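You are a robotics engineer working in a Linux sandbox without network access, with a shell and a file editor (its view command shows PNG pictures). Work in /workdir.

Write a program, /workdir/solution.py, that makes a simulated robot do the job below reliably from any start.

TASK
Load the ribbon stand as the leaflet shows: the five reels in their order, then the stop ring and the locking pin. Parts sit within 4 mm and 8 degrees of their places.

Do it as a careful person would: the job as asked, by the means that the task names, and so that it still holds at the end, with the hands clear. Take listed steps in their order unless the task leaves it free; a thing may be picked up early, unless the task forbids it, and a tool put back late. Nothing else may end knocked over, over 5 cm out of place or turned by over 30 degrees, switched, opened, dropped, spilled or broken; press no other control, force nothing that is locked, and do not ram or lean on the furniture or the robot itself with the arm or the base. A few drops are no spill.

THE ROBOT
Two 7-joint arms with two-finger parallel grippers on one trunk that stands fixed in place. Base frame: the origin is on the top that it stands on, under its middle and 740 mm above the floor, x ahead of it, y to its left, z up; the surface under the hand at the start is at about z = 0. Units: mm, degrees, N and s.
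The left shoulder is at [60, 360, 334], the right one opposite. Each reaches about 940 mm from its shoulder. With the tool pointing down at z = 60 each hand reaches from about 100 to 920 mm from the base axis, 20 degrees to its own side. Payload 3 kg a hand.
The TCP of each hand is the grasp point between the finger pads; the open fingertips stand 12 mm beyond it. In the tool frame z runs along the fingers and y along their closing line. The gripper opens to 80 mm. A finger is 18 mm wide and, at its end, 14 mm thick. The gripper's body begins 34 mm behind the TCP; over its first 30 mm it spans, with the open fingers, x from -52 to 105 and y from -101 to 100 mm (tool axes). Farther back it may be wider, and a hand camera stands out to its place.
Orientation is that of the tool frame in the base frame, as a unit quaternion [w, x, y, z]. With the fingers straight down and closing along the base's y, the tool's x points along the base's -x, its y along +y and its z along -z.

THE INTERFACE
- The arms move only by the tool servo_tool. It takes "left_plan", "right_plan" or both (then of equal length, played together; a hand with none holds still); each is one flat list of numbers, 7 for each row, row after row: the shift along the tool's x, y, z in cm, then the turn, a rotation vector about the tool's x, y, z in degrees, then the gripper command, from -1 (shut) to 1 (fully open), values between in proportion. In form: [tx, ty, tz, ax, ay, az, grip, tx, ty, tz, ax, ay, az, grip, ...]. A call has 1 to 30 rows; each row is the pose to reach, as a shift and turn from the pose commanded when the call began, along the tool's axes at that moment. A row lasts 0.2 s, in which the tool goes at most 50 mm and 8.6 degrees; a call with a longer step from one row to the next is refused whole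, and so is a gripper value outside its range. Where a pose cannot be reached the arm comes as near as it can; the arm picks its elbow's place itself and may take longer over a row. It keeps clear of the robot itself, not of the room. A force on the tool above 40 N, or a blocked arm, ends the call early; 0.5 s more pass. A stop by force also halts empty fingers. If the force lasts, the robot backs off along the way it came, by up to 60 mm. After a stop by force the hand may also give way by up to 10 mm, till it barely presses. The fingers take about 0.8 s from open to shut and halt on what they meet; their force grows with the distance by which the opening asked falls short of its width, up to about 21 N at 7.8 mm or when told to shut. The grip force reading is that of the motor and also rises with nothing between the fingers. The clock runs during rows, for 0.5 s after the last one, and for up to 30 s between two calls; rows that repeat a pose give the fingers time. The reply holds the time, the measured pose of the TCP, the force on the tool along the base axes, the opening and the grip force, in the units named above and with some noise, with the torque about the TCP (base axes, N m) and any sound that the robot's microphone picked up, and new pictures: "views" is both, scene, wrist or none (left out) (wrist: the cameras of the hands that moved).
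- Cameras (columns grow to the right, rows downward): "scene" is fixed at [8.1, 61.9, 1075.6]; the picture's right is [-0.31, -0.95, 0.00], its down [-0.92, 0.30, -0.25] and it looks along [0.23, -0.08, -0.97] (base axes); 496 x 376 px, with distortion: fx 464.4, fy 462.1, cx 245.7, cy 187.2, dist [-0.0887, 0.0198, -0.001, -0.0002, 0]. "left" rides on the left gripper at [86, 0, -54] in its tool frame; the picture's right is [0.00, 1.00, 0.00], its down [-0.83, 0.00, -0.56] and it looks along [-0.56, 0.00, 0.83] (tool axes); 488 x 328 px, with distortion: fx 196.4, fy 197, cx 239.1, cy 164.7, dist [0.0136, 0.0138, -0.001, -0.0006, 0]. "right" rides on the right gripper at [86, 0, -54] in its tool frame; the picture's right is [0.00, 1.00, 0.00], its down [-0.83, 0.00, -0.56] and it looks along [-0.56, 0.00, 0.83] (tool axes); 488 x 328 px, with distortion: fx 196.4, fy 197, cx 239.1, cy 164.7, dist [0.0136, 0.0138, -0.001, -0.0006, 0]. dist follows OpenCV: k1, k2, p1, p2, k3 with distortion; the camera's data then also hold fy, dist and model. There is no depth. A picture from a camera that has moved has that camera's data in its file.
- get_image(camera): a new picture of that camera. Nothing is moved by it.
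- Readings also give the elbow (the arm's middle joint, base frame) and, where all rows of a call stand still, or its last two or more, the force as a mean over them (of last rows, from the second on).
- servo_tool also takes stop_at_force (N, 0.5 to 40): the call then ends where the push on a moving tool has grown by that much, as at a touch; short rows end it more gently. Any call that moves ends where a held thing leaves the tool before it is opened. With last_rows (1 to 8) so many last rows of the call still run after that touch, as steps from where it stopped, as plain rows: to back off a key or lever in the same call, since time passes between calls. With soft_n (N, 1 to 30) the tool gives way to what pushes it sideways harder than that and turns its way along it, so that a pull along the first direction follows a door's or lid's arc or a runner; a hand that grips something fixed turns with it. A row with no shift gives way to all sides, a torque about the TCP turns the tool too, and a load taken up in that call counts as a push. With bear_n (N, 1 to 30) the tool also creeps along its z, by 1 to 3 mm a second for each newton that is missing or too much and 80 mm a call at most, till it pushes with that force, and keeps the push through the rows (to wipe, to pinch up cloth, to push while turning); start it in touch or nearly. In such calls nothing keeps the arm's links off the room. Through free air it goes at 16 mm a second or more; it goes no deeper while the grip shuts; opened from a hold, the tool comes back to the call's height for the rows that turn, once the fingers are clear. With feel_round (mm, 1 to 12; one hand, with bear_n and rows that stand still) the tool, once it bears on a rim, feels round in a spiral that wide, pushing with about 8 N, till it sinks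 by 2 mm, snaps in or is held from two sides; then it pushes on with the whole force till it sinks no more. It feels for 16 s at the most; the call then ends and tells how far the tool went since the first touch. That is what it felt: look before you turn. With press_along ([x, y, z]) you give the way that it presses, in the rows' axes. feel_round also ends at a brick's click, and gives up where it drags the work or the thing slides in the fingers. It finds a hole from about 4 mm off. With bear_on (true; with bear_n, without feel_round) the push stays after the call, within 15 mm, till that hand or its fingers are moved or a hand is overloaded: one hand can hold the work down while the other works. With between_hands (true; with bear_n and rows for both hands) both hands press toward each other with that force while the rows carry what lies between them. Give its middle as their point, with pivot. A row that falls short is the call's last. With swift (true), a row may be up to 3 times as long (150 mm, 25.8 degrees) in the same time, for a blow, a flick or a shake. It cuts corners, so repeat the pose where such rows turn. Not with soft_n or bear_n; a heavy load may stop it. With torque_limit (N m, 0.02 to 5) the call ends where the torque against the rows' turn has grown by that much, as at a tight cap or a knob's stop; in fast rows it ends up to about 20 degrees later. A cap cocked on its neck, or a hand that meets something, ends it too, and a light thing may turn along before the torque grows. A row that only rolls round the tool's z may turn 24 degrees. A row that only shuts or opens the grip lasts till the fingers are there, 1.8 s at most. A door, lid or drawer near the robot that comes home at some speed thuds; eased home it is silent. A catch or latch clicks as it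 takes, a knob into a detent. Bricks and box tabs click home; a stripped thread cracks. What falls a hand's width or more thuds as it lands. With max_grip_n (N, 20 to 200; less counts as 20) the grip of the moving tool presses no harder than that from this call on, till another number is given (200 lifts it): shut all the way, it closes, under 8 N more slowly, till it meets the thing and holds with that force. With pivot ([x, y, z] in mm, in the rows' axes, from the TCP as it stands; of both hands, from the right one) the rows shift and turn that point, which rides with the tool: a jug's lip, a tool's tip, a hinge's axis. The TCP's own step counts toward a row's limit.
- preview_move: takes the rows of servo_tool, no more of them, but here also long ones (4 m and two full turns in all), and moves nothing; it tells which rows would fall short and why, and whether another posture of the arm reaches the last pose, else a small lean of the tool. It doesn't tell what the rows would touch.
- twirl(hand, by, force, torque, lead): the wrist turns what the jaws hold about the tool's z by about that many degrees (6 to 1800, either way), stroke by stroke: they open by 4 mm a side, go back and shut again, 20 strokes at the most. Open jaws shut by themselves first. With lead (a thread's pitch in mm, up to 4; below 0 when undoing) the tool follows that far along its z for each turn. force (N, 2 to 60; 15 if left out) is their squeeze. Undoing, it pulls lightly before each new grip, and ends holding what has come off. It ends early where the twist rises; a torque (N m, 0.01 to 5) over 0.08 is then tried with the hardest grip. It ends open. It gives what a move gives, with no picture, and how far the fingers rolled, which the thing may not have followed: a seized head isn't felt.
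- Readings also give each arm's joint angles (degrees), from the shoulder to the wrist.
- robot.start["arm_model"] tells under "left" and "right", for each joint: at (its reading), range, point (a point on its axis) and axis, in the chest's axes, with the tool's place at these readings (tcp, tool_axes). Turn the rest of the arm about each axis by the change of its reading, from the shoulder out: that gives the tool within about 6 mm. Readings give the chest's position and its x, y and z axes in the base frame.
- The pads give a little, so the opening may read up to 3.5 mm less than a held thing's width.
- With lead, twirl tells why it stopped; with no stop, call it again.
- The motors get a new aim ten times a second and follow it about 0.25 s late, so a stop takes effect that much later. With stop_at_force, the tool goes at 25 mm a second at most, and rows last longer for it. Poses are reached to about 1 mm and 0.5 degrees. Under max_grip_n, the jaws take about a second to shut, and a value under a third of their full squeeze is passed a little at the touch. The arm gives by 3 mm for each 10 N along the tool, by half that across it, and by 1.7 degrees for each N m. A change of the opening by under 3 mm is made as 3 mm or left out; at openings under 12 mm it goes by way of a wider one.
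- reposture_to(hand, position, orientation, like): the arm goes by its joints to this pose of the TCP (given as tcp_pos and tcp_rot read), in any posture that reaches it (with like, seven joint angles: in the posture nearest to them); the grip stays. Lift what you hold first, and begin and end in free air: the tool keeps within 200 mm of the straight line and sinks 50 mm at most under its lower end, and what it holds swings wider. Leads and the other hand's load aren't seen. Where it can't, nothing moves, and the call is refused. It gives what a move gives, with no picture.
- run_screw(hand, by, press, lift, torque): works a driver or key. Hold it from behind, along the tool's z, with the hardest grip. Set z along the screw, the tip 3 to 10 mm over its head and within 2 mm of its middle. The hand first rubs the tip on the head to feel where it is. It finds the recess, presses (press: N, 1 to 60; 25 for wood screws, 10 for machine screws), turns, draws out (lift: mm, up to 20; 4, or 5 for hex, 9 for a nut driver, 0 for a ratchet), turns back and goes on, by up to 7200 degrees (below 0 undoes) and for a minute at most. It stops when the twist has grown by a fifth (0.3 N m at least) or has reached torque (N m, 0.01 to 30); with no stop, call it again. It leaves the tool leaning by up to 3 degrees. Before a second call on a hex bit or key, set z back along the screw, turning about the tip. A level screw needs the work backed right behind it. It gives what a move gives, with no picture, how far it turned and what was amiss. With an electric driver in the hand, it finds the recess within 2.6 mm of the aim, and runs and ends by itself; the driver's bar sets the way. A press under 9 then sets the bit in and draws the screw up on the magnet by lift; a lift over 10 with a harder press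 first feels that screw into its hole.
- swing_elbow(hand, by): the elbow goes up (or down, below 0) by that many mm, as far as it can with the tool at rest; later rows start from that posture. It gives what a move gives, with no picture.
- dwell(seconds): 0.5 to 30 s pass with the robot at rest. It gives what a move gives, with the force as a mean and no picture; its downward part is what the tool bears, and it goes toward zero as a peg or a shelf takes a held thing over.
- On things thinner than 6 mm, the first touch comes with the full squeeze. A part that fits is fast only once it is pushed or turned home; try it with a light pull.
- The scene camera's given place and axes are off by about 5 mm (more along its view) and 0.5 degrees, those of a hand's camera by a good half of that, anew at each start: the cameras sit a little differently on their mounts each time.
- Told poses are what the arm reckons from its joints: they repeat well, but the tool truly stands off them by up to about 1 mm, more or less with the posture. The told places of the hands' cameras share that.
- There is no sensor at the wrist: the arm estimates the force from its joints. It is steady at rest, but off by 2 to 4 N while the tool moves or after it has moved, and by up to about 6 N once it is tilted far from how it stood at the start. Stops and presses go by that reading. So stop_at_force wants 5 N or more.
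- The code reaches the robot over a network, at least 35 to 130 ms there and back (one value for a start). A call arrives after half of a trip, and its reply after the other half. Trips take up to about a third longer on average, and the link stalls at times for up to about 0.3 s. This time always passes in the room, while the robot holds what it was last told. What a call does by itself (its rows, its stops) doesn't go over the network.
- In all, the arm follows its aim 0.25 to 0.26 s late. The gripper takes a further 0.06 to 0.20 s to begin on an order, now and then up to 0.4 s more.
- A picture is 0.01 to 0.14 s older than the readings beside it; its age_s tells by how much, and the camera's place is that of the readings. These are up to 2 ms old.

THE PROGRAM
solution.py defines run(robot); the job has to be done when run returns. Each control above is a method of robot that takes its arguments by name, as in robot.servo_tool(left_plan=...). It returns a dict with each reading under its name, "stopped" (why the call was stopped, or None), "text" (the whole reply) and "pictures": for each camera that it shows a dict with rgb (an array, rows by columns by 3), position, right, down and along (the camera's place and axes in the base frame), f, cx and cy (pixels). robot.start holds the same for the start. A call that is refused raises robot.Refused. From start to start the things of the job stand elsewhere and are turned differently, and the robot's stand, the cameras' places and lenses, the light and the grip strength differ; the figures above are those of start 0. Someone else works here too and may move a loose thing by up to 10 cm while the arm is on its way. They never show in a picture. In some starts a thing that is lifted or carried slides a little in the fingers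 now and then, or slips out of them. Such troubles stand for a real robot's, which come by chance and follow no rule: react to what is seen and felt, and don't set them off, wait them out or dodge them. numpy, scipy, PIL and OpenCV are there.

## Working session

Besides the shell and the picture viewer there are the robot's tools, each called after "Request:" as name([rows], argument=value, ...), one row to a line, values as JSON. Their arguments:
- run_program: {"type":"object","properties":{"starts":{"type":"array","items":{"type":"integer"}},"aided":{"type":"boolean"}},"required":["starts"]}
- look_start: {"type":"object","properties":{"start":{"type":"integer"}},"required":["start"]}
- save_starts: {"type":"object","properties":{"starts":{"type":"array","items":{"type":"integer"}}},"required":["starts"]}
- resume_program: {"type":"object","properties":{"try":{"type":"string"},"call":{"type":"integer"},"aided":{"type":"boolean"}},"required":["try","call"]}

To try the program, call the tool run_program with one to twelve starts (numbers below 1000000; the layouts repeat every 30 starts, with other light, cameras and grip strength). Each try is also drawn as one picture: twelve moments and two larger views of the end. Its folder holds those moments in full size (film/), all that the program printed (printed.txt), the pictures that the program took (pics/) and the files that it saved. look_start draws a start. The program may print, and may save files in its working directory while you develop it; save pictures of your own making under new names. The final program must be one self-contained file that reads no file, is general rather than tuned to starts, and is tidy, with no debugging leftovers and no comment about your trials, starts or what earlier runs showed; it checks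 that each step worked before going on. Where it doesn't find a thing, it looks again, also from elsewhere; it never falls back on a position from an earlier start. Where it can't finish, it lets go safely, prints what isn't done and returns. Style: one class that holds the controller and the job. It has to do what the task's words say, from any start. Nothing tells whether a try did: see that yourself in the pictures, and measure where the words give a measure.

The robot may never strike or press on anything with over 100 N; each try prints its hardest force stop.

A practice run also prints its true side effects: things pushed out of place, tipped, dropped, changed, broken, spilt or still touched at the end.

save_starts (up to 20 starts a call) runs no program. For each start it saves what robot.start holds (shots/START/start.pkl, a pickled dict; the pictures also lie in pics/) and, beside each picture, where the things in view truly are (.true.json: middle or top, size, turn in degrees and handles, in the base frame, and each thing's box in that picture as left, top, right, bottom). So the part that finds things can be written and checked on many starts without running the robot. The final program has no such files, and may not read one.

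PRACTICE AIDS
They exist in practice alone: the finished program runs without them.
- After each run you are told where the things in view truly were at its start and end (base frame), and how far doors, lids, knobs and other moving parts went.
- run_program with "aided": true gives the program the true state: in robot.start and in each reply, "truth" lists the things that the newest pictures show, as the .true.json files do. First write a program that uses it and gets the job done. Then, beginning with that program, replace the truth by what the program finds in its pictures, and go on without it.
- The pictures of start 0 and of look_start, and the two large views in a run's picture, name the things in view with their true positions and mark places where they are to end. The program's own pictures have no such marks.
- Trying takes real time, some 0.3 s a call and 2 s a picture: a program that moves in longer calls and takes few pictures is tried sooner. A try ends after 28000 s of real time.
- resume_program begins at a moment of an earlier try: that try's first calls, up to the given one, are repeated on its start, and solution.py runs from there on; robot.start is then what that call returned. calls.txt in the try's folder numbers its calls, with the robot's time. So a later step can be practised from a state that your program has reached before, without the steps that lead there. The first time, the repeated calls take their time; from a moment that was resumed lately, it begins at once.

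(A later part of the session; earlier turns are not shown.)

```bash
cd /workdir && ls && cat mk.py && wc -l src/* && cat src/a_space.py src/b_shapes.py
```

```text
base.py
built.py
bundle.pkl
bundle.py
c1.py
c2.py
cams.pkl
colours.npy
d1.py
d2.py
d3.py
d4.py
d5.py
d6.py
devlib.py
ed.py
ex1.py
ex2.py
ex3.py
f1.txt
f2.txt
feas.py
g0.py
k0.py
m1.py
m2.py
m3.py
mc1.py
mc2.py
mc3.py
mc4.py
mc5.py
mk.py
mont.py
ortho.py
p1.py
p2.py
p3.py
p4.py
p5.py
p6.py
pics
q1.py
q2.py
q3.py
q4.py
q5.py
q6.py
q7.py
q8.py
r1.py
r2.py
r3.py
r4.py
r5.py
r6.py
r7.py
r8.py
runs
s1.py
s2.py
s3.py
s4.py
s5.py
s6.py
s7.py
s8.py
shots
solution.py
src
src_bak27
src_old
src_v2
start0
t1.py
t10.py
t2.py
t3.py
t4.py
t5.py
t6.py
t7.py
t8.py
t9.py
truth30.pkl
v
import sys,os
s=''.join(open(f'/workdir/src/{f}.py').read() for f in 'a_space b_shapes c_vision d_arm e_job f_job g_job'.split()+sys.argv[1:] if os.path.exists(f'/workdir/src/{f}.py'))
if not sys.argv[1:]: s=''.join(l for l in s.splitlines(True) if '# DEV' not in l)
compile(s,'solution','exec'); open('/workdir/solution.py','w').write(s); print(len(s.splitlines()),'lines')
  129 src/a_space.py
  131 src/b_shapes.py
  249 src/c_vision.py
  140 src/d_arm.py
  420 src/e_job.py
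  169 src/f_job.py
  227 src/g_job.py
   61 src/log.py
   13 src/resume.py
   30 src/spy.py
    9 src/truth.py
   12 src/x1.py
   32 src/x2.py
   20 src/x3.py
   23 src/x4.py
   31 src/x5.py
   13 src/x6.py
 1709 total
"""Load the ribbon stand: five reels in the leaflet's order, the stop ring, the locking pin.

The hand cameras find each thing by fitting a model of it to colours and edges. Grips and
arm postures are chosen against a model of the room. Units are mm, degrees and N.
"""
import itertools
from types import SimpleNamespace as Record

import cv2
import numpy as np
from scipy.spatial.transform import Rotation

inv = np.linalg.inv
norm = np.linalg.norm


# ---------------------------------------------------------------- frames and solids

def nudge(step):
    """The frame(s) for a shift and a rotation vector, six numbers each."""
    step = np.asarray(step, float)
    frame = np.zeros(step.shape[:-1] + (4, 4))
    spin = Rotation.from_rotvec(step[..., 3:].reshape(-1, 3), degrees=True)
    frame[..., :3, :3] = spin.as_matrix().reshape(step.shape[:-1] + (3, 3))
    frame[..., :3, 3] = step[..., :3]
    frame[..., 3, 3] = 1
    return frame


def step_between(start, end):
    """The shift and rotation vector from start to end, in the axes of start."""
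    frame = inv(start) @ end
    spin = Rotation.from_matrix(frame[..., :3, :3].reshape(-1, 3, 3)).as_rotvec(degrees=True)
    return np.concatenate([frame[..., :3, 3], spin.reshape(frame.shape[:-2] + (3,))], -1)


def shift(x=0.0, y=0.0, z=0.0):
    frame = np.eye(4)
    frame[:3, 3] = x, y, z
    return frame


def turn(axis, degrees):
    frame = np.eye(4)
    i, j = {"x": (1, 2), "y": (2, 0), "z": (0, 1)}[axis]
    c, s = np.cos(np.radians(degrees)), np.sin(np.radians(degrees))
    frame[i, i], frame[i, j], frame[j, i], frame[j, j] = c, -s, s, c
    return frame


def carry(frame, points):
    return points @ frame[..., :3, :3].swapaxes(-1, -2) + frame[..., None, :3, 3]


def heading(frame):
    return np.degrees(np.arctan2(frame[1, 0], frame[0, 0]))


def levelled(frame):
    """The frame rolled about its x until its y is level."""
    rise = np.degrees(np.arcsin(np.clip(frame[2, 0], -1, 1)))
    return shift(*frame[:3, 3]) @ turn("z", heading(frame)) @ turn("y", -rise)


def grounded(frame):
    """The frame set flat on the table."""
    return shift(*frame[:2, 3]) @ turn("z", heading(frame))


def aimed(frame, axis):
    """The frame turned the shortest way until its x lies along the axis."""
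    old, new = frame[:3, 0], np.divide(axis, norm(axis))
    normal = np.cross(old, new)
    angle = np.degrees(np.arctan2(norm(normal), old @ new))
    return frame @ nudge(np.r_[0, 0, 0, normal @ frame[:3, :3] * angle / max(norm(normal), 1e-9)])


def raised(frame, height):
    return shift(z=max(0.0, height - frame[2, 3])) @ frame


def box(low, high):
    low, high = np.array(low, float), np.array(high, float)
    return Record(frame=shift(*(low + high) / 2), half=(high - low) / 2, round=False)


def drum(start, end, radius):
    """A cylinder along x."""
    return Record(frame=shift((start + end) / 2), half=np.array([(end - start) / 2, radius, radius]), round=True)


def placed(frame, solids):
    return [Record(frame=frame @ s.frame, half=s.half, round=s.round) for s in solids]


def distance(solids, points):
    """Signed distance of each point from the nearest solid."""
    nearest = np.full(points.shape[:-1], np.inf)
    for solid in solids:
        x, y, z = np.moveaxis(np.abs((points - solid.frame[:3, 3]) @ solid.frame[:3, :3]), -1, 0)
        if solid.round:
            over = np.stack([x - solid.half[0], np.hypot(y, z) - solid.half[1]])
        else:
            over = np.stack([x - solid.half[0], y - solid.half[1], z - solid.half[2]])
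        outside = np.sqrt((np.maximum(over, 0) ** 2).sum(0))
        nearest = np.minimum(nearest, outside + np.minimum(over.max(0), 0))
    return nearest


def first_hit(solids, eye, rays, shrink=0.0):
    """How many ray lengths from the eye each ray meets a solid."""
    nearest = np.full(rays.shape[:-1], np.inf)
    for solid in solids:
        half = solid.half - shrink
        origin = (eye - solid.frame[:3, 3]) @ solid.frame[:3, :3]
        way = np.moveaxis(rays @ solid.frame[:3, :3], -1, 0) + 1e-9
        middle = [-o / w for o, w in zip(origin, way)]
        span = [h / np.abs(w) for h, w in zip(half, way)]
        if solid.round:
            square = way[1] ** 2 + way[2] ** 2
            mid = -(origin[1] * way[1] + origin[2] * way[2]) / square
            chord = mid ** 2 - (origin[1] ** 2 + origin[2] ** 2 - half[1] ** 2) / square
            middle[1:], span[1:] = [mid], [np.sign(chord) * np.sqrt(np.abs(chord))]
        enter = np.max(np.subtract(middle, span), 0)
        leave = np.min(np.add(middle, span), 0)
        nearest = np.minimum(nearest, np.where((enter < leave) & (enter > 0), enter, np.inf))
    return nearest


# ---------------------------------------------------------------- the things

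RED, GOLD, GREEN, PINK, BLUE, BROWN, BRASS, WOOD, PLY, BLACK, PAPER, WHITE, TABLE, UNSEEN = range(14)
SHADES = {      # hue and its play; least and greatest saturation; least and greatest brightness
    RED: (2, 12, 0.36, 2, 30, 300), GOLD: (43.5, 7.5, 0.44, 2, 55, 300), GREEN: (125, 45, 0.22, 2, 22, 300),
    PINK: (344, 14, 0.17, 0.7, 45, 300), BLUE: (212, 18, 0.18, 2, 30, 300), BROWN: (31.5, 6.5, 0.55, 2, 30, 300),
    BRASS: (55, 18, 0.36, 2, 30, 300), WOOD: (35, 6, 0.38, 0.68, 60, 300), PLY: (36, 10, 0.19, 0.4, 70, 300),
    BLACK: (0, 999, -1, 0.33, -50, 95), PAPER: (25, 45, -1, 0.16, 130, 300), WHITE: (0, 999, -1, 0.45, 45, 300),
    TABLE: (138, 32, 0.06, 0.24, 45, 300)}
REELS = {"red": (RED, 26), "gold": (GOLD, 20), "green": (GREEN, 26), "pink": (PINK, 20), "blue": (BLUE, 26)}
POST_FACE, ROD_TIP, CROSS_HOLE = -75.0, 79.2, 64.2      # along the stand, from its middle
ROD_HEIGHT, ROD_RADIUS, BORE = 95.15, 6.15, 6.33
PIN_SHOULDER, PIN_TIP = 25.1, 36.5                      # along the pin, from the middle of its head


def circle(count=48):
    angles = np.arange(count) * 2 * np.pi / count
    return np.c_[np.cos(angles), np.sin(angles)]


def oblong(width, height, across, upward):
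    corners = np.array([[1, -1], [1, 1], [-1, 1], [-1, -1], [1, -1]]) * [width / 2, height / 2]
    counts = (upward, across, upward, across)
    return np.concatenate([np.linspace(a, b, n, endpoint=False) for a, b, n in zip(corners, corners[1:], counts)])


def loft(section, profile, frame=np.eye(4)):
    """Sweep a section along x. A profile row is: x, scale, colour of the next band, its divisions."""
    bands = list(zip(profile, profile[1:]))
    rows = np.vstack([np.linspace(a[:2], b[:2], a[3], endpoint=False) for a, b in bands] + [profile[-1][:2]])
    along = np.broadcast_to(rows[:, None, :1], (len(rows), len(section), 1))
    here = carry(frame, np.concatenate([along, rows[:, None, 1:] * section], -1))
    there = np.roll(here, -1, 1)
    index = np.arange((len(rows) - 1) * len(section)).reshape(-1, len(section))
    return dict(
        centres=((here[:-1] + here[1:] + there[:-1] + there[1:]) / 4).reshape(-1, 3),
        areas=(np.cross(there[:-1] - here[1:], there[1:] - here[:-1]) / 2).reshape(-1, 3),
        colours=np.repeat([a[2] for a, _ in bands for _ in range(a[3])], len(section)),
        edges=np.vstack([np.stack([here[1:-1], there[1:-1]], 2), np.stack([there[:-1], there[1:]], 2)]).reshape(-1, 2, 3),
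        sides=np.vstack([np.stack([index[:-1], index[1:]], 2), np.stack([index, np.roll(index, -1, 1)], 2)]).reshape(-1, 2))


def thing(name, colour, meshes, solids, **facts):
    """A model: faces with outward area vectors, the edges between them, and evenly spread spots."""
    mesh = {key: np.concatenate([m[key] for m in meshes]) for key in meshes[0]}
    firsts = np.cumsum([0] + [len(m["centres"]) for m in meshes])
    mesh["sides"] = np.concatenate([m["sides"] + first for m, first in zip(meshes, firsts)])
    total = np.cumsum(norm(mesh["areas"], axis=1) * (mesh["colours"] != UNSEEN))
    spots = np.searchsorted(total, (np.arange(1, 301) * 0.618034) % 1 * total[-1])
    return Record(name=name, colour=colour, solids=solids, spots=spots, surface=total[-1],
                  pose=None, is_part="width" in facts, on_rod=False, home=False, **mesh, **facts)


def uncovered(item, frame, solids):
    """A model's mesh at this frame, without what the solids cover."""
    centres, areas = carry(frame, item.centres), item.areas @ frame[:3, :3].T
    bare = distance(solids, centres + 2 * areas / (norm(areas, axis=1, keepdims=True) + 1e-9)) > 0
    kept = bare[item.sides].all(1)
    return dict(centres=centres, areas=areas, colours=np.where(bare, item.colours, UNSEEN),
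                edges=carry(frame, item.edges[kept]), sides=item.sides[kept])


def joined(base, part, frame):
    """One model of a thing and a part that sits on it at this frame."""
    added = placed(frame, part.solids)
    whole = thing(base.name, base.colour, [uncovered(base, np.eye(4), added), uncovered(part, frame, base.solids)],
                  base.solids + added)
    whole.pose = base.pose
    return whole


def reel(name):
    colour, width = REELS[name]
    a, b, rim, label = width / 2 + 0.1, width / 2 - 1.55, 27.85, 23.8
    profile = [(a, BORE, UNSEEN, 1), (-a, BORE, WHITE, 2), (-a, 11.95, colour, 3), (-a, label, WHITE, 1), (-a, rim, WHITE, 1),
               (-b, rim, WHITE, 1), (-b, 26.3, colour, 6), (b, 26.3, WHITE, 1), (b, rim, WHITE, 1), (a, rim, WHITE, 1),
               (a, label, colour, 3), (a, 11.95, WHITE, 2), (a, BORE, UNSEEN, 1), (a - 0.01, BORE)]
    solids = [drum(-a, a, 26.4), drum(-a, -b, 28), drum(b, a, 28)]
    return thing(name + " reel", colour, [loft(circle(), profile)], solids, width=width, radius=28.0)


def stop_ring():
    profile = [(6, BORE, UNSEEN, 1), (-6, BORE, BROWN, 4), (-6, 17, BROWN, 1), (-5, 17.9, BROWN, 4),
               (5, 17.9, BROWN, 1), (6, 17, BROWN, 4), (6, BORE, UNSEEN, 1), (5.99, BORE)]
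    return thing("stop ring", BROWN, [loft(circle(), profile)], [drum(-6, 6, 18)], width=12, radius=18.0)


def locking_pin():
    profile = [(-9.5, 0, RED, 2), (-9.5, 5, RED, 3), (-5.5, 9.65, RED, 5), (5.5, 9.65, RED, 3), (9.6, 5.3, RED, 1),
               (9.6, 3.75, BRASS, 12), (PIN_SHOULDER, 3.75, BRASS, 1), (PIN_SHOULDER, 2, BRASS, 6),
               (PIN_TIP - 2, 2, BRASS, 2), (PIN_TIP, 0.9, BRASS, 1), (PIN_TIP, 0)]
    solids = [drum(-9.5, 9.6, 5.5), drum(-5.5, 5.5, 9.8), drum(5, PIN_SHOULDER, 3.75), drum(PIN_SHOULDER, PIN_TIP - 1, 2)]
    return thing("locking pin", RED, [loft(circle(32), profile)], solids, width=19, radius=10.0)


def ribbon_stand():
    base = loft(oblong(102.8, 12, 14, 1), [(-97.7, 0, BLACK, 3), (-97.7, 1, BLACK, 24), (97.7, 1, BLACK, 3), (97.7, 0)], shift(z=6))
    post = loft(oblong(42, 104, 8, 16), [(-94.4, 0, WOOD, 4), (-94.4, 1, WOOD, 4), (-76.2, 1, WOOD, 4), (-76.2, 0)], shift(z=64))
    rod = loft(circle(), [(POST_FACE + 3, ROD_RADIUS, WOOD, 50), (ROD_TIP - 4.3, ROD_RADIUS, WOOD, 3),
                          (ROD_TIP, 3.6, WOOD, 1), (ROD_TIP, 0)], shift(z=ROD_HEIGHT))
    hole = loft(circle(24), [(0, 2.6, WOOD, 1), (0, 2.25, UNSEEN, 1), (0, 0)],
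                shift(CROSS_HOLE, 0, ROD_HEIGHT + ROD_RADIUS - 0.2) @ turn("y", -90))
    solids = [box((-97.7, -51.5, 0), (97.7, 51.5, 12)), box((-94.4, -21, 0), (-76.2, 21, 116))]
    solids += placed(shift(z=ROD_HEIGHT), [drum(POST_FACE, ROD_TIP - 3, ROD_RADIUS)])
    return thing("stand", BLACK, [base, post, rod, hole], solids)


def parts_board():
    slab = loft(oblong(210, 280, 20, 26), [(0, 0, UNSEEN, 1), (0, 1, PLY, 1), (16, 1, PLY, 12), (16, 0)],
                turn("z", 90) @ turn("y", -90) @ turn("x", 90))
    return thing("board", PLY, [slab], [box((-140, -105, 0), (140, 105, 16))])


SHEET = turn("y", -55)      # in the leaflet's frame: x up the sheet from its lower edge, z out of it


def leaflet():
    sheet = loft(oblong(420, 322, 30, 24), [(-2, 1, UNSEEN, 1), (0, 1, PAPER, 12), (0, 0)], SHEET @ shift(161) @ turn("y", -90))
    solids = placed(SHEET, [box((0, -210, -30), (322, 210, 0))]) + [box((100, -210, 0), (190, 210, 135))]
    return thing("leaflet", PAPER, [sheet], solids)


def finger_pads(opening):
    """The clear edges of the two black pads in the tool's frame, as a model whose every edge is a contour."""
    lines = [((8.83, 1.5, 9.5), (8.83, 8.3, 9.5), 4), ((8.83, 9.3, 8.2), (8.83, 9.41, -4.6), 8),
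             ((6.9, 7.62, -6.21), (-5.5, 7.58, -6.21), 6), ((-7.11, 1.5, -6.21), (-7.11, 6.6, -6.21), 4)]
    chains = [np.linspace(start, end, count + 1) + [0, opening / 2, 0] for start, end, count in lines]
    edges = np.concatenate([np.stack([chain[:-1], chain[1:]], 1) * [1, side, 1] for chain in chains for side in (1, -1)])
    return Record(edges=edges, sides=np.tile([0, 1], (len(edges), 1)), centres=np.zeros((2, 3)),
                  areas=np.array([[1, 0, 0], [-1, 0, 0]]), colours=np.array([BLACK, BLACK]), solids=[])
```

```bash
cd /workdir && cat src/c_vision.py src/d_arm.py
```

```text
# ---------------------------------------------------------------- pictures

def finger_solids(opening):
    inner = opening / 2
    finger = [box((-10, inner - 0.5, -14), (10, inner + 16, 13)), box((-12, inner, -40), (12, inner + 28, -12)),
              box((-17, inner - 1, -60), (17, inner + 42, -27))]
    return finger + placed(turn("z", 180), finger)


def told_eye(picture):
    eye = shift(*picture["position"])
    eye[:3, :3] = Rotation.from_matrix(np.transpose([picture[k] for k in ("right", "down", "along")])).as_matrix()
    return eye


def ramp(value, low, high, soft):
    return np.clip(np.minimum(value - low, high - value) / soft + 0.5, 0, 1)


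def likeness(image):
    """For each colour a map of how well each pixel has it, from 0 to 1."""
    hue, saturation, brightness = np.moveaxis(cv2.cvtColor(image, cv2.COLOR_RGB2HSV), -1, 0)
    saturation = saturation * brightness / (brightness + 10)
    maps = np.zeros((UNSEEN,) + hue.shape, np.float32)
    for colour, (middle, play, pale, deep, dark, light) in SHADES.items():
        off = (hue - middle + 180) % 360 - 180
        maps[colour] = (ramp(off, -play, play, play / 2) * ramp(brightness, dark, light, 30)
                        * ramp(saturation, pale, deep, 0.03 + 0.25 * saturation))
    return maps


def make_view(picture, camera, opening):
    tool = told_eye(picture) @ inv(camera.told)
    image = cv2.GaussianBlur(picture["rgb"].astype(np.float32), (0, 0), 0.6) * camera.gains
    return Record(picture=picture, tool=tool, eye=tool @ camera.place, fingers=placed(tool, finger_solids(opening)),
                  dist=picture["dist"], focal=np.array([picture["f"], picture["fy"]]),
                  centre=np.array([picture["cx"], picture["cy"]]), image=image, maps=likeness(image))


def pixels(view, points):
    """Where points, given in the camera's frame, show in the picture."""
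    x, y = np.moveaxis(points[..., :2] / np.maximum(points[..., 2:], 1), -1, 0)
    k1, k2, p1, p2 = view.dist[:4]
    square = np.minimum(x * x + y * y, 4)
    swell = 1 + square * (k1 + k2 * square)
    return view.centre + view.focal * np.stack([x * swell + 2 * p1 * x * y + p2 * (square + 2 * x * x),
                                                y * swell + 2 * p2 * x * y + p1 * (square + 2 * y * y)], -1)


def inside(view, spots, border=0):
    return np.all((spots >= border) & (spots <= np.array(view.image.shape[1::-1]) - 1 - border), -1)


def rays_through(view, spots):
    """The rays through pixels, in the base frame, each one unit deep along the camera's axis."""
    lens = np.array([[view.focal[0], 0, view.centre[0]], [0, view.focal[1], view.centre[1]], [0, 0, 1]])
    flat = cv2.undistortPoints(spots.reshape(-1, 1, 2).astype(float), lens, np.array(view.dist)).reshape(spots.shape)
    return np.concatenate([flat, np.ones_like(flat[..., :1])], -1) @ view.eye[:3, :3].T


def depth_map(view, solids):
    """How deep in the picture the first of the solids stands at each pixel."""
    height, width = view.image.shape[:2]
    rays = rays_through(view, np.dstack(np.meshgrid(np.arange(1.5, width, 4), np.arange(1.5, height, 4))))
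    return first_hit(solids, view.eye[:3, 3], rays).repeat(4, 0).repeat(4, 1)[:height, :width]


def sample(view, maps, layers, points):
    """The maps' values where points, given in the camera's frame, show; and whether they are in the picture."""
    spots = pixels(view, points)
    shown = inside(view, spots) & (points[..., 2] > 15)
    columns, rows = np.moveaxis(np.where(shown[..., None], spots + 0.5, 0).astype(int), -1, 0)
    return [values[layers, rows, columns] if values.ndim == 3 else values[rows, columns] for values in maps], shown


def evidence(view, item):
    """For each colour a map of how each pixel speaks for (1) or against (-1) a thing's face of that colour."""
    maps = view.maps - view.maps[TABLE]
    if item.colour <= BROWN:
        maps[:BRASS] = 1.6 * view.maps[:BRASS] - 0.6
        maps[WHITE] = -(view.maps[item.colour] + view.maps[TABLE]) / 3
    return maps


def agreement(item, poses, sights, count=300):
    """For each pose: the pixels that agree with the model less those that don't, and all that it shows in."""
    spots = item.spots[:count]
    normals = item.areas[spots] / norm(item.areas[spots], axis=1, keepdims=True)
    agree, area = np.zeros((2, len(poses)))
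    for view, maps, depths in sights:
        to_camera = inv(view.eye) @ poses
        points = carry(to_camera, item.centres[spots])
        (votes, depth), shown = sample(view, (maps, depths), item.colours[spots], points)
        facing = np.maximum(0, -np.sum(normals @ to_camera[:, :3, :3].swapaxes(1, 2) * points, -1))
        cover = facing / np.maximum(points[..., 2], 15) ** 3 * (shown & (points[..., 2] < depth + 2))
        cover *= view.focal[0] ** 2 * item.surface / count
        agree += np.sum(cover * votes, 1)
        area += np.sum(cover, 1)
    return agree, area


def borne_out(item, pose, sights):
    (agree,), (area,) = agreement(item, pose[None], sights)
    return agree > 0.12 * area + 30


def climb(seeds, worth, spread, rounds, chance):
    """Improve the best of the seed poses by ever smaller random steps; returns the best pose reached."""
    poses, worths = seeds, worth(seeds, 80)
    for keep, size in zip(np.geomspace(24, 1, rounds).round().astype(int), np.geomspace(1, 0.07, rounds)):
        poses = poses[np.argsort(-worths)[:keep]]
        steps = chance.normal(size=(len(poses), max(16, 200 // len(poses)), 6)) * spread * size
        steps[:, 0] = 0
        trials = poses[:, None] @ nudge(steps)
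        values = worth(trials.reshape(-1, 4, 4), 120 if size > 0.3 else 300).reshape(steps.shape[:2])
        poses, worths = trials[np.arange(len(poses)), values.argmax(1)], values.max(1)
    return poses[worths.argmax()]


def seeds_in(item, sights, heights, chance):
    """Level poses, headed at random, that put a thing about where pixels of its colour are."""
    points = []
    for view, maps, depths in sights:
        rows, columns = np.nonzero((maps[item.colour] > 0.3) & (depths > 0))
        if len(rows):
            chosen = chance.integers(len(rows), size=1600 // len(sights))
            rays = rays_through(view, np.c_[columns[chosen], rows[chosen]])
            reach = (chance.uniform(*heights, len(rays)) - view.eye[2, 3]) / np.minimum(rays[:, 2], -0.01)
            points.append(view.eye[:3, 3] + rays * reach[:, None])
    points = np.concatenate(points or [np.zeros((0, 3))])
    points[:, :2] += chance.normal(0, 0.25 * item.radius if item.is_part else 0, (len(points), 2))
    return nudge(np.c_[points, np.zeros((len(points), 2)), chance.uniform(-180, 180, len(points))])


def outline(item, pose, view, others):
    """The model's visible contours: points, pixels, normals (one pixel or half a millimetre long) and lengths."""
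    eye = view.eye[:3, 3]
    to_camera = inv(view.eye) @ pose
    front = np.sum(item.areas * (inv(to_camera)[:3, 3] - item.centres), 1)[item.sides] > 0
    colours = item.colours[item.sides]
    edges = item.edges[(front[:, 0] != front[:, 1]) | (front.all(1) & (colours[:, 0] != colours[:, 1]))]
    points = edges.mean(1)
    ends = pixels(view, carry(to_camera, edges))
    spots, run = ends.mean(1), ends[:, 1] - ends[:, 0]
    length = norm(run, axis=1)
    rays = carry(pose, points) - eye
    depth = carry(to_camera, points)[:, 2]
    shown = inside(view, spots, 5) & (depth > 15) & (length > 0.2)
    shown &= first_hit(placed(pose, item.solids), eye, rays, 0.4) > 1
    shown &= first_hit(view.fingers + others, eye, rays) > 1 - 1 / norm(rays, axis=1)
    length = length[shown] / np.maximum(1, 0.5 * view.focal[0] / depth[shown])
    return points[shown], spots[shown], run[shown, ::-1] * [-1, 1] / length[:, None], length


def nearest_edges(view, spots, normals, reach):
    """How far along its normal the clearest edge lies from each spot, and how sharp that edge is."""
    steps = np.arange(-reach - 1.5, reach + 1.51, 0.25)
    lines = spots[:, None] + normals[:, None] * steps[:, None]
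    sideways = normals[:, None, ::-1] * [1, -1]
    profile = np.mean([cv2.remap(view.image, (lines + sideways * k).astype(np.float32), None, cv2.INTER_CUBIC,
                                 borderMode=cv2.BORDER_REPLICATE) for k in (-1, 0, 1)], 0)
    slope = norm(profile[:, 4:] - profile[:, :-4], axis=2)
    middle, steps = slope[:, 2:-2], steps[4:-4]
    peaks = middle * (middle >= slope[:, 1:-3]) * (middle >= slope[:, 3:-1])
    best = (peaks * np.exp(-0.5 * (steps / reach) ** 2)).argmax(1)
    rows = np.arange(len(best))
    before, at, after = (slope[rows, best + k] for k in (0, 2, 4))
    between = np.clip((before - after) / np.minimum(before - 2 * at + after, -1e-6), -2, 2)
    return steps[best] + between / 4, peaks[rows, best]


def fit_edges(item, pose, views, others, play, reaches):
    """Draw the model's contours onto the pictures' edges: the pose, and the share of them that lie on one."""
    state, spread, share = np.zeros(6), np.maximum(play, 0.001), 0.0
    for reach in reaches:
        found = []
        for view in views:
            points, spots, normals, length = outline(item, pose @ nudge(state), view, others)
            if len(points):
                off, sharp = nearest_edges(view, spots, normals, reach)
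                weight = np.minimum(sharp / 30, 1) * (sharp > 6) * np.minimum(length / 3, 1)
                scales = normals / np.sum(normals ** 2, 1, keepdims=True)
                found.append((view, points, spots + normals * off[:, None], scales, weight))
        if not found:
            return pose, 0.0
        weights = np.concatenate([f[4] for f in found])
        for _ in range(3):
            poses = pose @ nudge(state + np.vstack([np.zeros(6), 1e-3 * np.eye(6)]))
            misses = np.hstack([np.sum((pixels(view, carry(inv(view.eye) @ poses, points)) - seen) * scales, -1)
                                for view, points, seen, scales, _ in found])
            miss, slopes = misses[0], (misses[1:] - misses[0]) / 1e-3
            trust = slopes * weights / (1 + (miss / (reach / 4)) ** 2) / 0.5 ** 2
            state -= np.linalg.solve(trust @ slopes.T + np.diag(spread ** -2), trust @ miss + state / spread ** 2)
        share = np.mean((np.abs(miss) < 0.8) & (weights > 0))
    return pose @ nudge(state), share


def settled(part, pose, floor):
    """The nearest pose in which a part lies or stands straight on its floor, and the play that is left to it."""
    standing = abs(pose[2, 0]) > 0.7
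    pose = shift(*pose[:3, 3]) @ turn("z", heading(pose)) @ turn("y", -90 * np.sign(pose[2, 0]) * standing)
    lowest = carry(pose, part.centres)[:, 2].min()
    return shift(z=np.clip(lowest, 0, floor) - lowest) @ pose, (2, 2, 2, 0, 0.3, 0.3 if standing else 6)


def calibrate(camera, views, opening):
    """Find how a camera sits on its mount, and its colour cast, from the fingers in its pictures."""
    views = [Record(**{**vars(view), "eye": camera.place, "fingers": []}) for view in views]
    fits = [fit_edges(finger_pads(opening), shift(*start), views, [], (9, 9, 9, 0.3, 0.3, 0.3), (6, 4, 3, 2, 1.5, 1.2))
            for start in itertools.product((0, -4, 4), repeat=3)]
    pose, share = max(fits, key=lambda fit: fit[1])
    camera.place = inv(pose) @ camera.place
    flanks = np.array([(9, side * (opening / 2 + y), z) for side in (1, -1) for y, z in ((12, 4), (12.5, 0), (13, -3), (17, -15))])
    columns, rows = pixels(views[0], carry(inv(camera.place), flanks)).round().astype(int).T
    grey = np.median([view.image[rows, columns] for view in views], (0, 1))
    camera.gains = camera.gains * grey.mean() / grey
    return share


def ground_map(views, colour, points):
    """How well each point has a colour, in the view that shows it best."""
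    found = [sample(view, [view.maps[colour]], None, carry(inv(view.eye), points)) for view in views]
    return np.max([values * shown for (values,), shown in found], 0)


def table_ends(views):
    """How far the table top reaches: to the right, to the left and ahead."""
    ahead, across = np.arange(100, 1000, 10.0), np.arange(-1000, 1001, 10.0)
    top = ground_map(views, TABLE, np.dstack(np.meshgrid(ahead, across, [0.0], indexing="ij")))
    top = cv2.medianBlur(top.astype(np.float32), 3) > 0.5
    columns, rows = across[top[:40].mean(0) > 0.5], ahead[top.mean(1) > 0.15]
    if not len(columns) or not len(rows):
        raise RuntimeError("the table top was not seen")
    return columns.min(), columns.max(), rows.max()


def reel_order(views, pose):
    """The reels' colours from the post outward, as the leaflet's picture from above has them."""
    colours = np.array([colour for colour, _ in REELS.values()])
    upward, across = np.arange(12.0, 76), np.arange(-20.0, -175, -1)
    points = carry(pose @ SHEET, np.dstack(np.meshgrid(upward, across, [0.0], indexing="ij")))
    heights = np.array([[np.convolve(ground_map([view], colour, points).sum(0), np.ones(11) / 11, "same")
                         for colour in colours] for view in views])
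    best = heights[heights.max(2).min(1).argmax()]
    if best.max(1).min() < 19:
        raise RuntimeError("the leaflet could not be read")
    return colours[np.argsort(best.argmax(1))].tolist()


# ---------------------------------------------------------------- the arms

DOWN = turn("x", 180)       # a tool that points down, with its camera on the side of +x
UPRIGHT = turn("y", -90)
PARKED = np.array([0, -45, 0, 100, 0, 125, 0], float)
MAST = [box((-110, -30, 0), (82, 30, 110))] + placed(UPRIGHT, [drum(0, 45, 54)])
MAST += placed(shift(z=100) @ turn("y", -12), [box((-30, -18, 0), (12, 18, 1000))])


def hand_balls(opening):
    """Balls (x, y, z, radius) that cover the gripper and its camera, in the tool's frame."""
    balls = [(x, side * (opening / 2 + share * thick), z, 0)
             for z, thick in ((12, 14), (2, 14), (-8, 16), (-20, 21), (-32, 26))
             for x in (-9, 0, 9) for share in (0, 0.5, 1) for side in (-1, 1)]
    balls += [(x, y, -45, 15) for x in (-20, 0, 20) for y in np.linspace(-90, 90, 11)]
    balls += [(0, y, -72, 38) for y in np.linspace(-68, 68, 5)]
    balls += [(-42, 0, -55, 17), (-40, 0, -80, 20), (86, 0, -56, 24), (55, 0, -78, 26)]
    return np.array(balls, float)


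def part_balls(part, frame):
    return np.c_[carry(frame, part.centres[part.spots[:120]]), np.zeros(120)]


def make_arm(model, chest):
    """Joint twists from the arm's model, and balls that cover its links."""
    axes = np.array(model["axis"]) @ chest[:3, :3].T
    axes /= norm(axes, axis=1, keepdims=True)
    points = carry(chest, np.array(model["point"]))
    tool = shift(*model["tcp"])
    tool[:3, :3] = Rotation.from_matrix(np.transpose(model["tool_axes"])).as_matrix()
    tool = chest @ tool
    twists = np.zeros((7, 4, 4))
    twists[:, :3, :3] = np.cross(np.eye(3), axes[:, None])
    twists[:, :3, 3] = np.cross(points, axes)
    shoulder, elbow, wrist = points[1], points[3], points[5]
    forearm = axes[4] * np.sign(axes[4] @ (wrist - elbow))
    balls = [(0, shoulder - [0, 0, k], 50) for k in (110, 220)] + [(0, shoulder + axes[1] * k, 68) for k in (-62, 62)]
    balls += [(1, shoulder + (points[2] - shoulder) * k, 72) for k in (0.45, 0.8)]
    balls += [(2, elbow + axes[3] * k, 70) for k in (-55, 0, 55)]
    balls += [(4, wrist - forearm * back + axes[5] * out, radius) for back, out, radius in
              ((370, 0, 72), (290, 0, 72), (220, 10, 70), (150, 55, 58), (75, 78, 56), (0, 78, 62), (0, 0, 64))]
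    balls += [(5, tool[:3, 3] - tool[:3, 2] * back, 58) for back in (145, 200, 240)]
    links, centres, radii = map(np.array, zip(*balls))
    column = placed(shift(*shoulder[:2]) @ UPRIGHT, [drum(0, 70, 74), drum(70, shoulder[2] + 70, 61)])
    foot = placed(shift(*shoulder[:2]), [box((-160, -100, 0), (20, 100, 140))])
    limits = np.array(model["range"]).T
    limits[0, 3] = 30       # here the elbow is all but straight
    return Record(zero=np.array(model["at"]), limits=limits, axes=axes, points=points, tool=tool,
                  twists=twists, links=links, centres=centres, radii=radii, base=column + foot)


def link_frames(arm, joints):
    angles = np.radians(joints - arm.zero)[..., None, None]
    frames = np.eye(4) + np.sin(angles) * arm.twists + (1 - np.cos(angles)) * (arm.twists @ arm.twists)
    for k in range(1, 7):
        frames[..., k, :, :] = frames[..., k - 1, :, :] @ frames[..., k, :, :]
    return frames


def tool_at(arm, joints):
    return link_frames(arm, joints)[..., 6, :, :] @ arm.tool


def follow(arm, joints, goal, rounds):
    """Postures led to a tool pose by the least joint motion, and whether each got there."""
    for _ in range(rounds + 1):
        frames = link_frames(arm, joints)
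        tool = frames[:, 6] @ arm.tool
        step = step_between(tool, goal).reshape(-1, 2, 3) * [[1 / 300], [np.pi / 180]]
        error = (step @ tool[:, :3, :3].swapaxes(1, 2)).reshape(-1, 6)
        size = norm(error, axis=1)
        axes = (frames[..., :3, :3] @ arm.axes[..., None])[..., 0]
        points = (frames[..., :3, :3] @ arm.points[..., None])[..., 0] + frames[..., :3, 3]
        effect = np.concatenate([np.cross(axes, tool[:, None, :3, 3] - points) / 300, axes], -1)
        push = np.linalg.solve(effect.swapaxes(1, 2) @ effect + 2e-3 * np.eye(6), error[..., None])
        change = np.degrees(effect @ push)[..., 0] / np.maximum(1, size / 0.5)[:, None]
        joints = np.clip(joints + change, *arm.limits)
    return joints, size < 2e-3


def postures_along(arm, poses):
    """Joint tracks (track, step, joint) that run through the tool poses well inside the limits."""
    side = np.sign(arm.axes[0, 2])
    aim = side * np.degrees(np.arctan2(*(poses[0][:3, 3] - arm.points[0])[1::-1]))
    seeds = np.array([(aim + swing, lean, twist, 130, 0, 50, roll) for swing, twist in
                      ((0, 0), (-35, 35), (35, -35), (35, 35), (-35, -35), (-70, 70), (70, -70))
                      for lean in (-30, 25) for roll in (-160, -45, 70)], float)
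    joints, there = follow(arm, seeds, poses[0], 16)
    joints = joints[there]
    track = joints[np.unique(np.round(joints / 12), axis=0, return_index=True)[1], None]
    for start, end in zip(poses[:1] + poses, poses):
        step = step_between(start, end)
        count = int(max(norm(step[:3]) / 35, norm(step[3:]) / 8)) + 1
        for k in range(1, count + 1):
            if not len(track):
                return track
            joints, there = follow(arm, track[:, -1], start @ nudge(step * k / count), 2)
            inside = np.all((joints > arm.limits[0] + 5) & (joints < arm.limits[1] - 5), 1)
            track = np.concatenate([track, joints[:, None]], 1)[there & inside]
    return track


def find_way(start, goal, clear, limits, chance):
    """Postures from start to goal with clear lines between them; a tree of such ways is grown from either end."""
    trees = [[start]], [[goal]]
    for attempt in range(1200):
        tree, other = trees[attempt % 2], trees[1 - attempt % 2]
        if attempt:
            aim = chance.dirichlet([1, 1, 0.5]) @ [start, goal, PARKED] + chance.normal(0, 10 + attempt ** 0.5, 7)
            way = min(tree, key=lambda way: norm(aim - way[-1]))
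            joints = np.clip(way[-1] + (aim - way[-1]) * min(1, 35 / norm(aim - way[-1])), limits[0] + 6, limits[1] - 6)
            if not clear(way[-1], joints):
                continue
            tree.append(way + [joints])
        rest = min(other, key=lambda rest: norm(rest[-1] - tree[-1][-1]))
        if clear(tree[-1][-1], rest[-1]):
            way = (tree[-1] + rest[::-1])[::-1 if attempt % 2 else 1]
            for k in range(len(way) - 2, 0, -1):
                if clear(way[k - 1], way[k + 1]):
                    del way[k]
            return way[1:]
    raise RuntimeError("there is no clear way for the arm")


def arm_balls(arm, joints, extra):
    """Centres and radii of the links' balls, followed by extra balls that ride with the tool."""
    frames = link_frames(arm, joints)
    links = frames[..., arm.links, :, :]
    centres = (links[..., :3, :3] @ arm.centres[..., None])[..., 0] + links[..., :3, 3]
    riding = carry(frames[..., 6, :, :] @ arm.tool, extra[:, :3])
    return np.concatenate([centres, riding], -2), np.r_[arm.radii, extra[:, 3]]


def strain(arm, track):
    """How awkward each joint track is: near a limit, or with the elbow swung out."""
    room = np.minimum(track - arm.limits[0], arm.limits[1] - track).min((1, 2))
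    return np.maximum(0, 20 - room) / 6 + (np.abs(track[..., 2]) + np.abs(track[..., 4])).max(1) / 90
```

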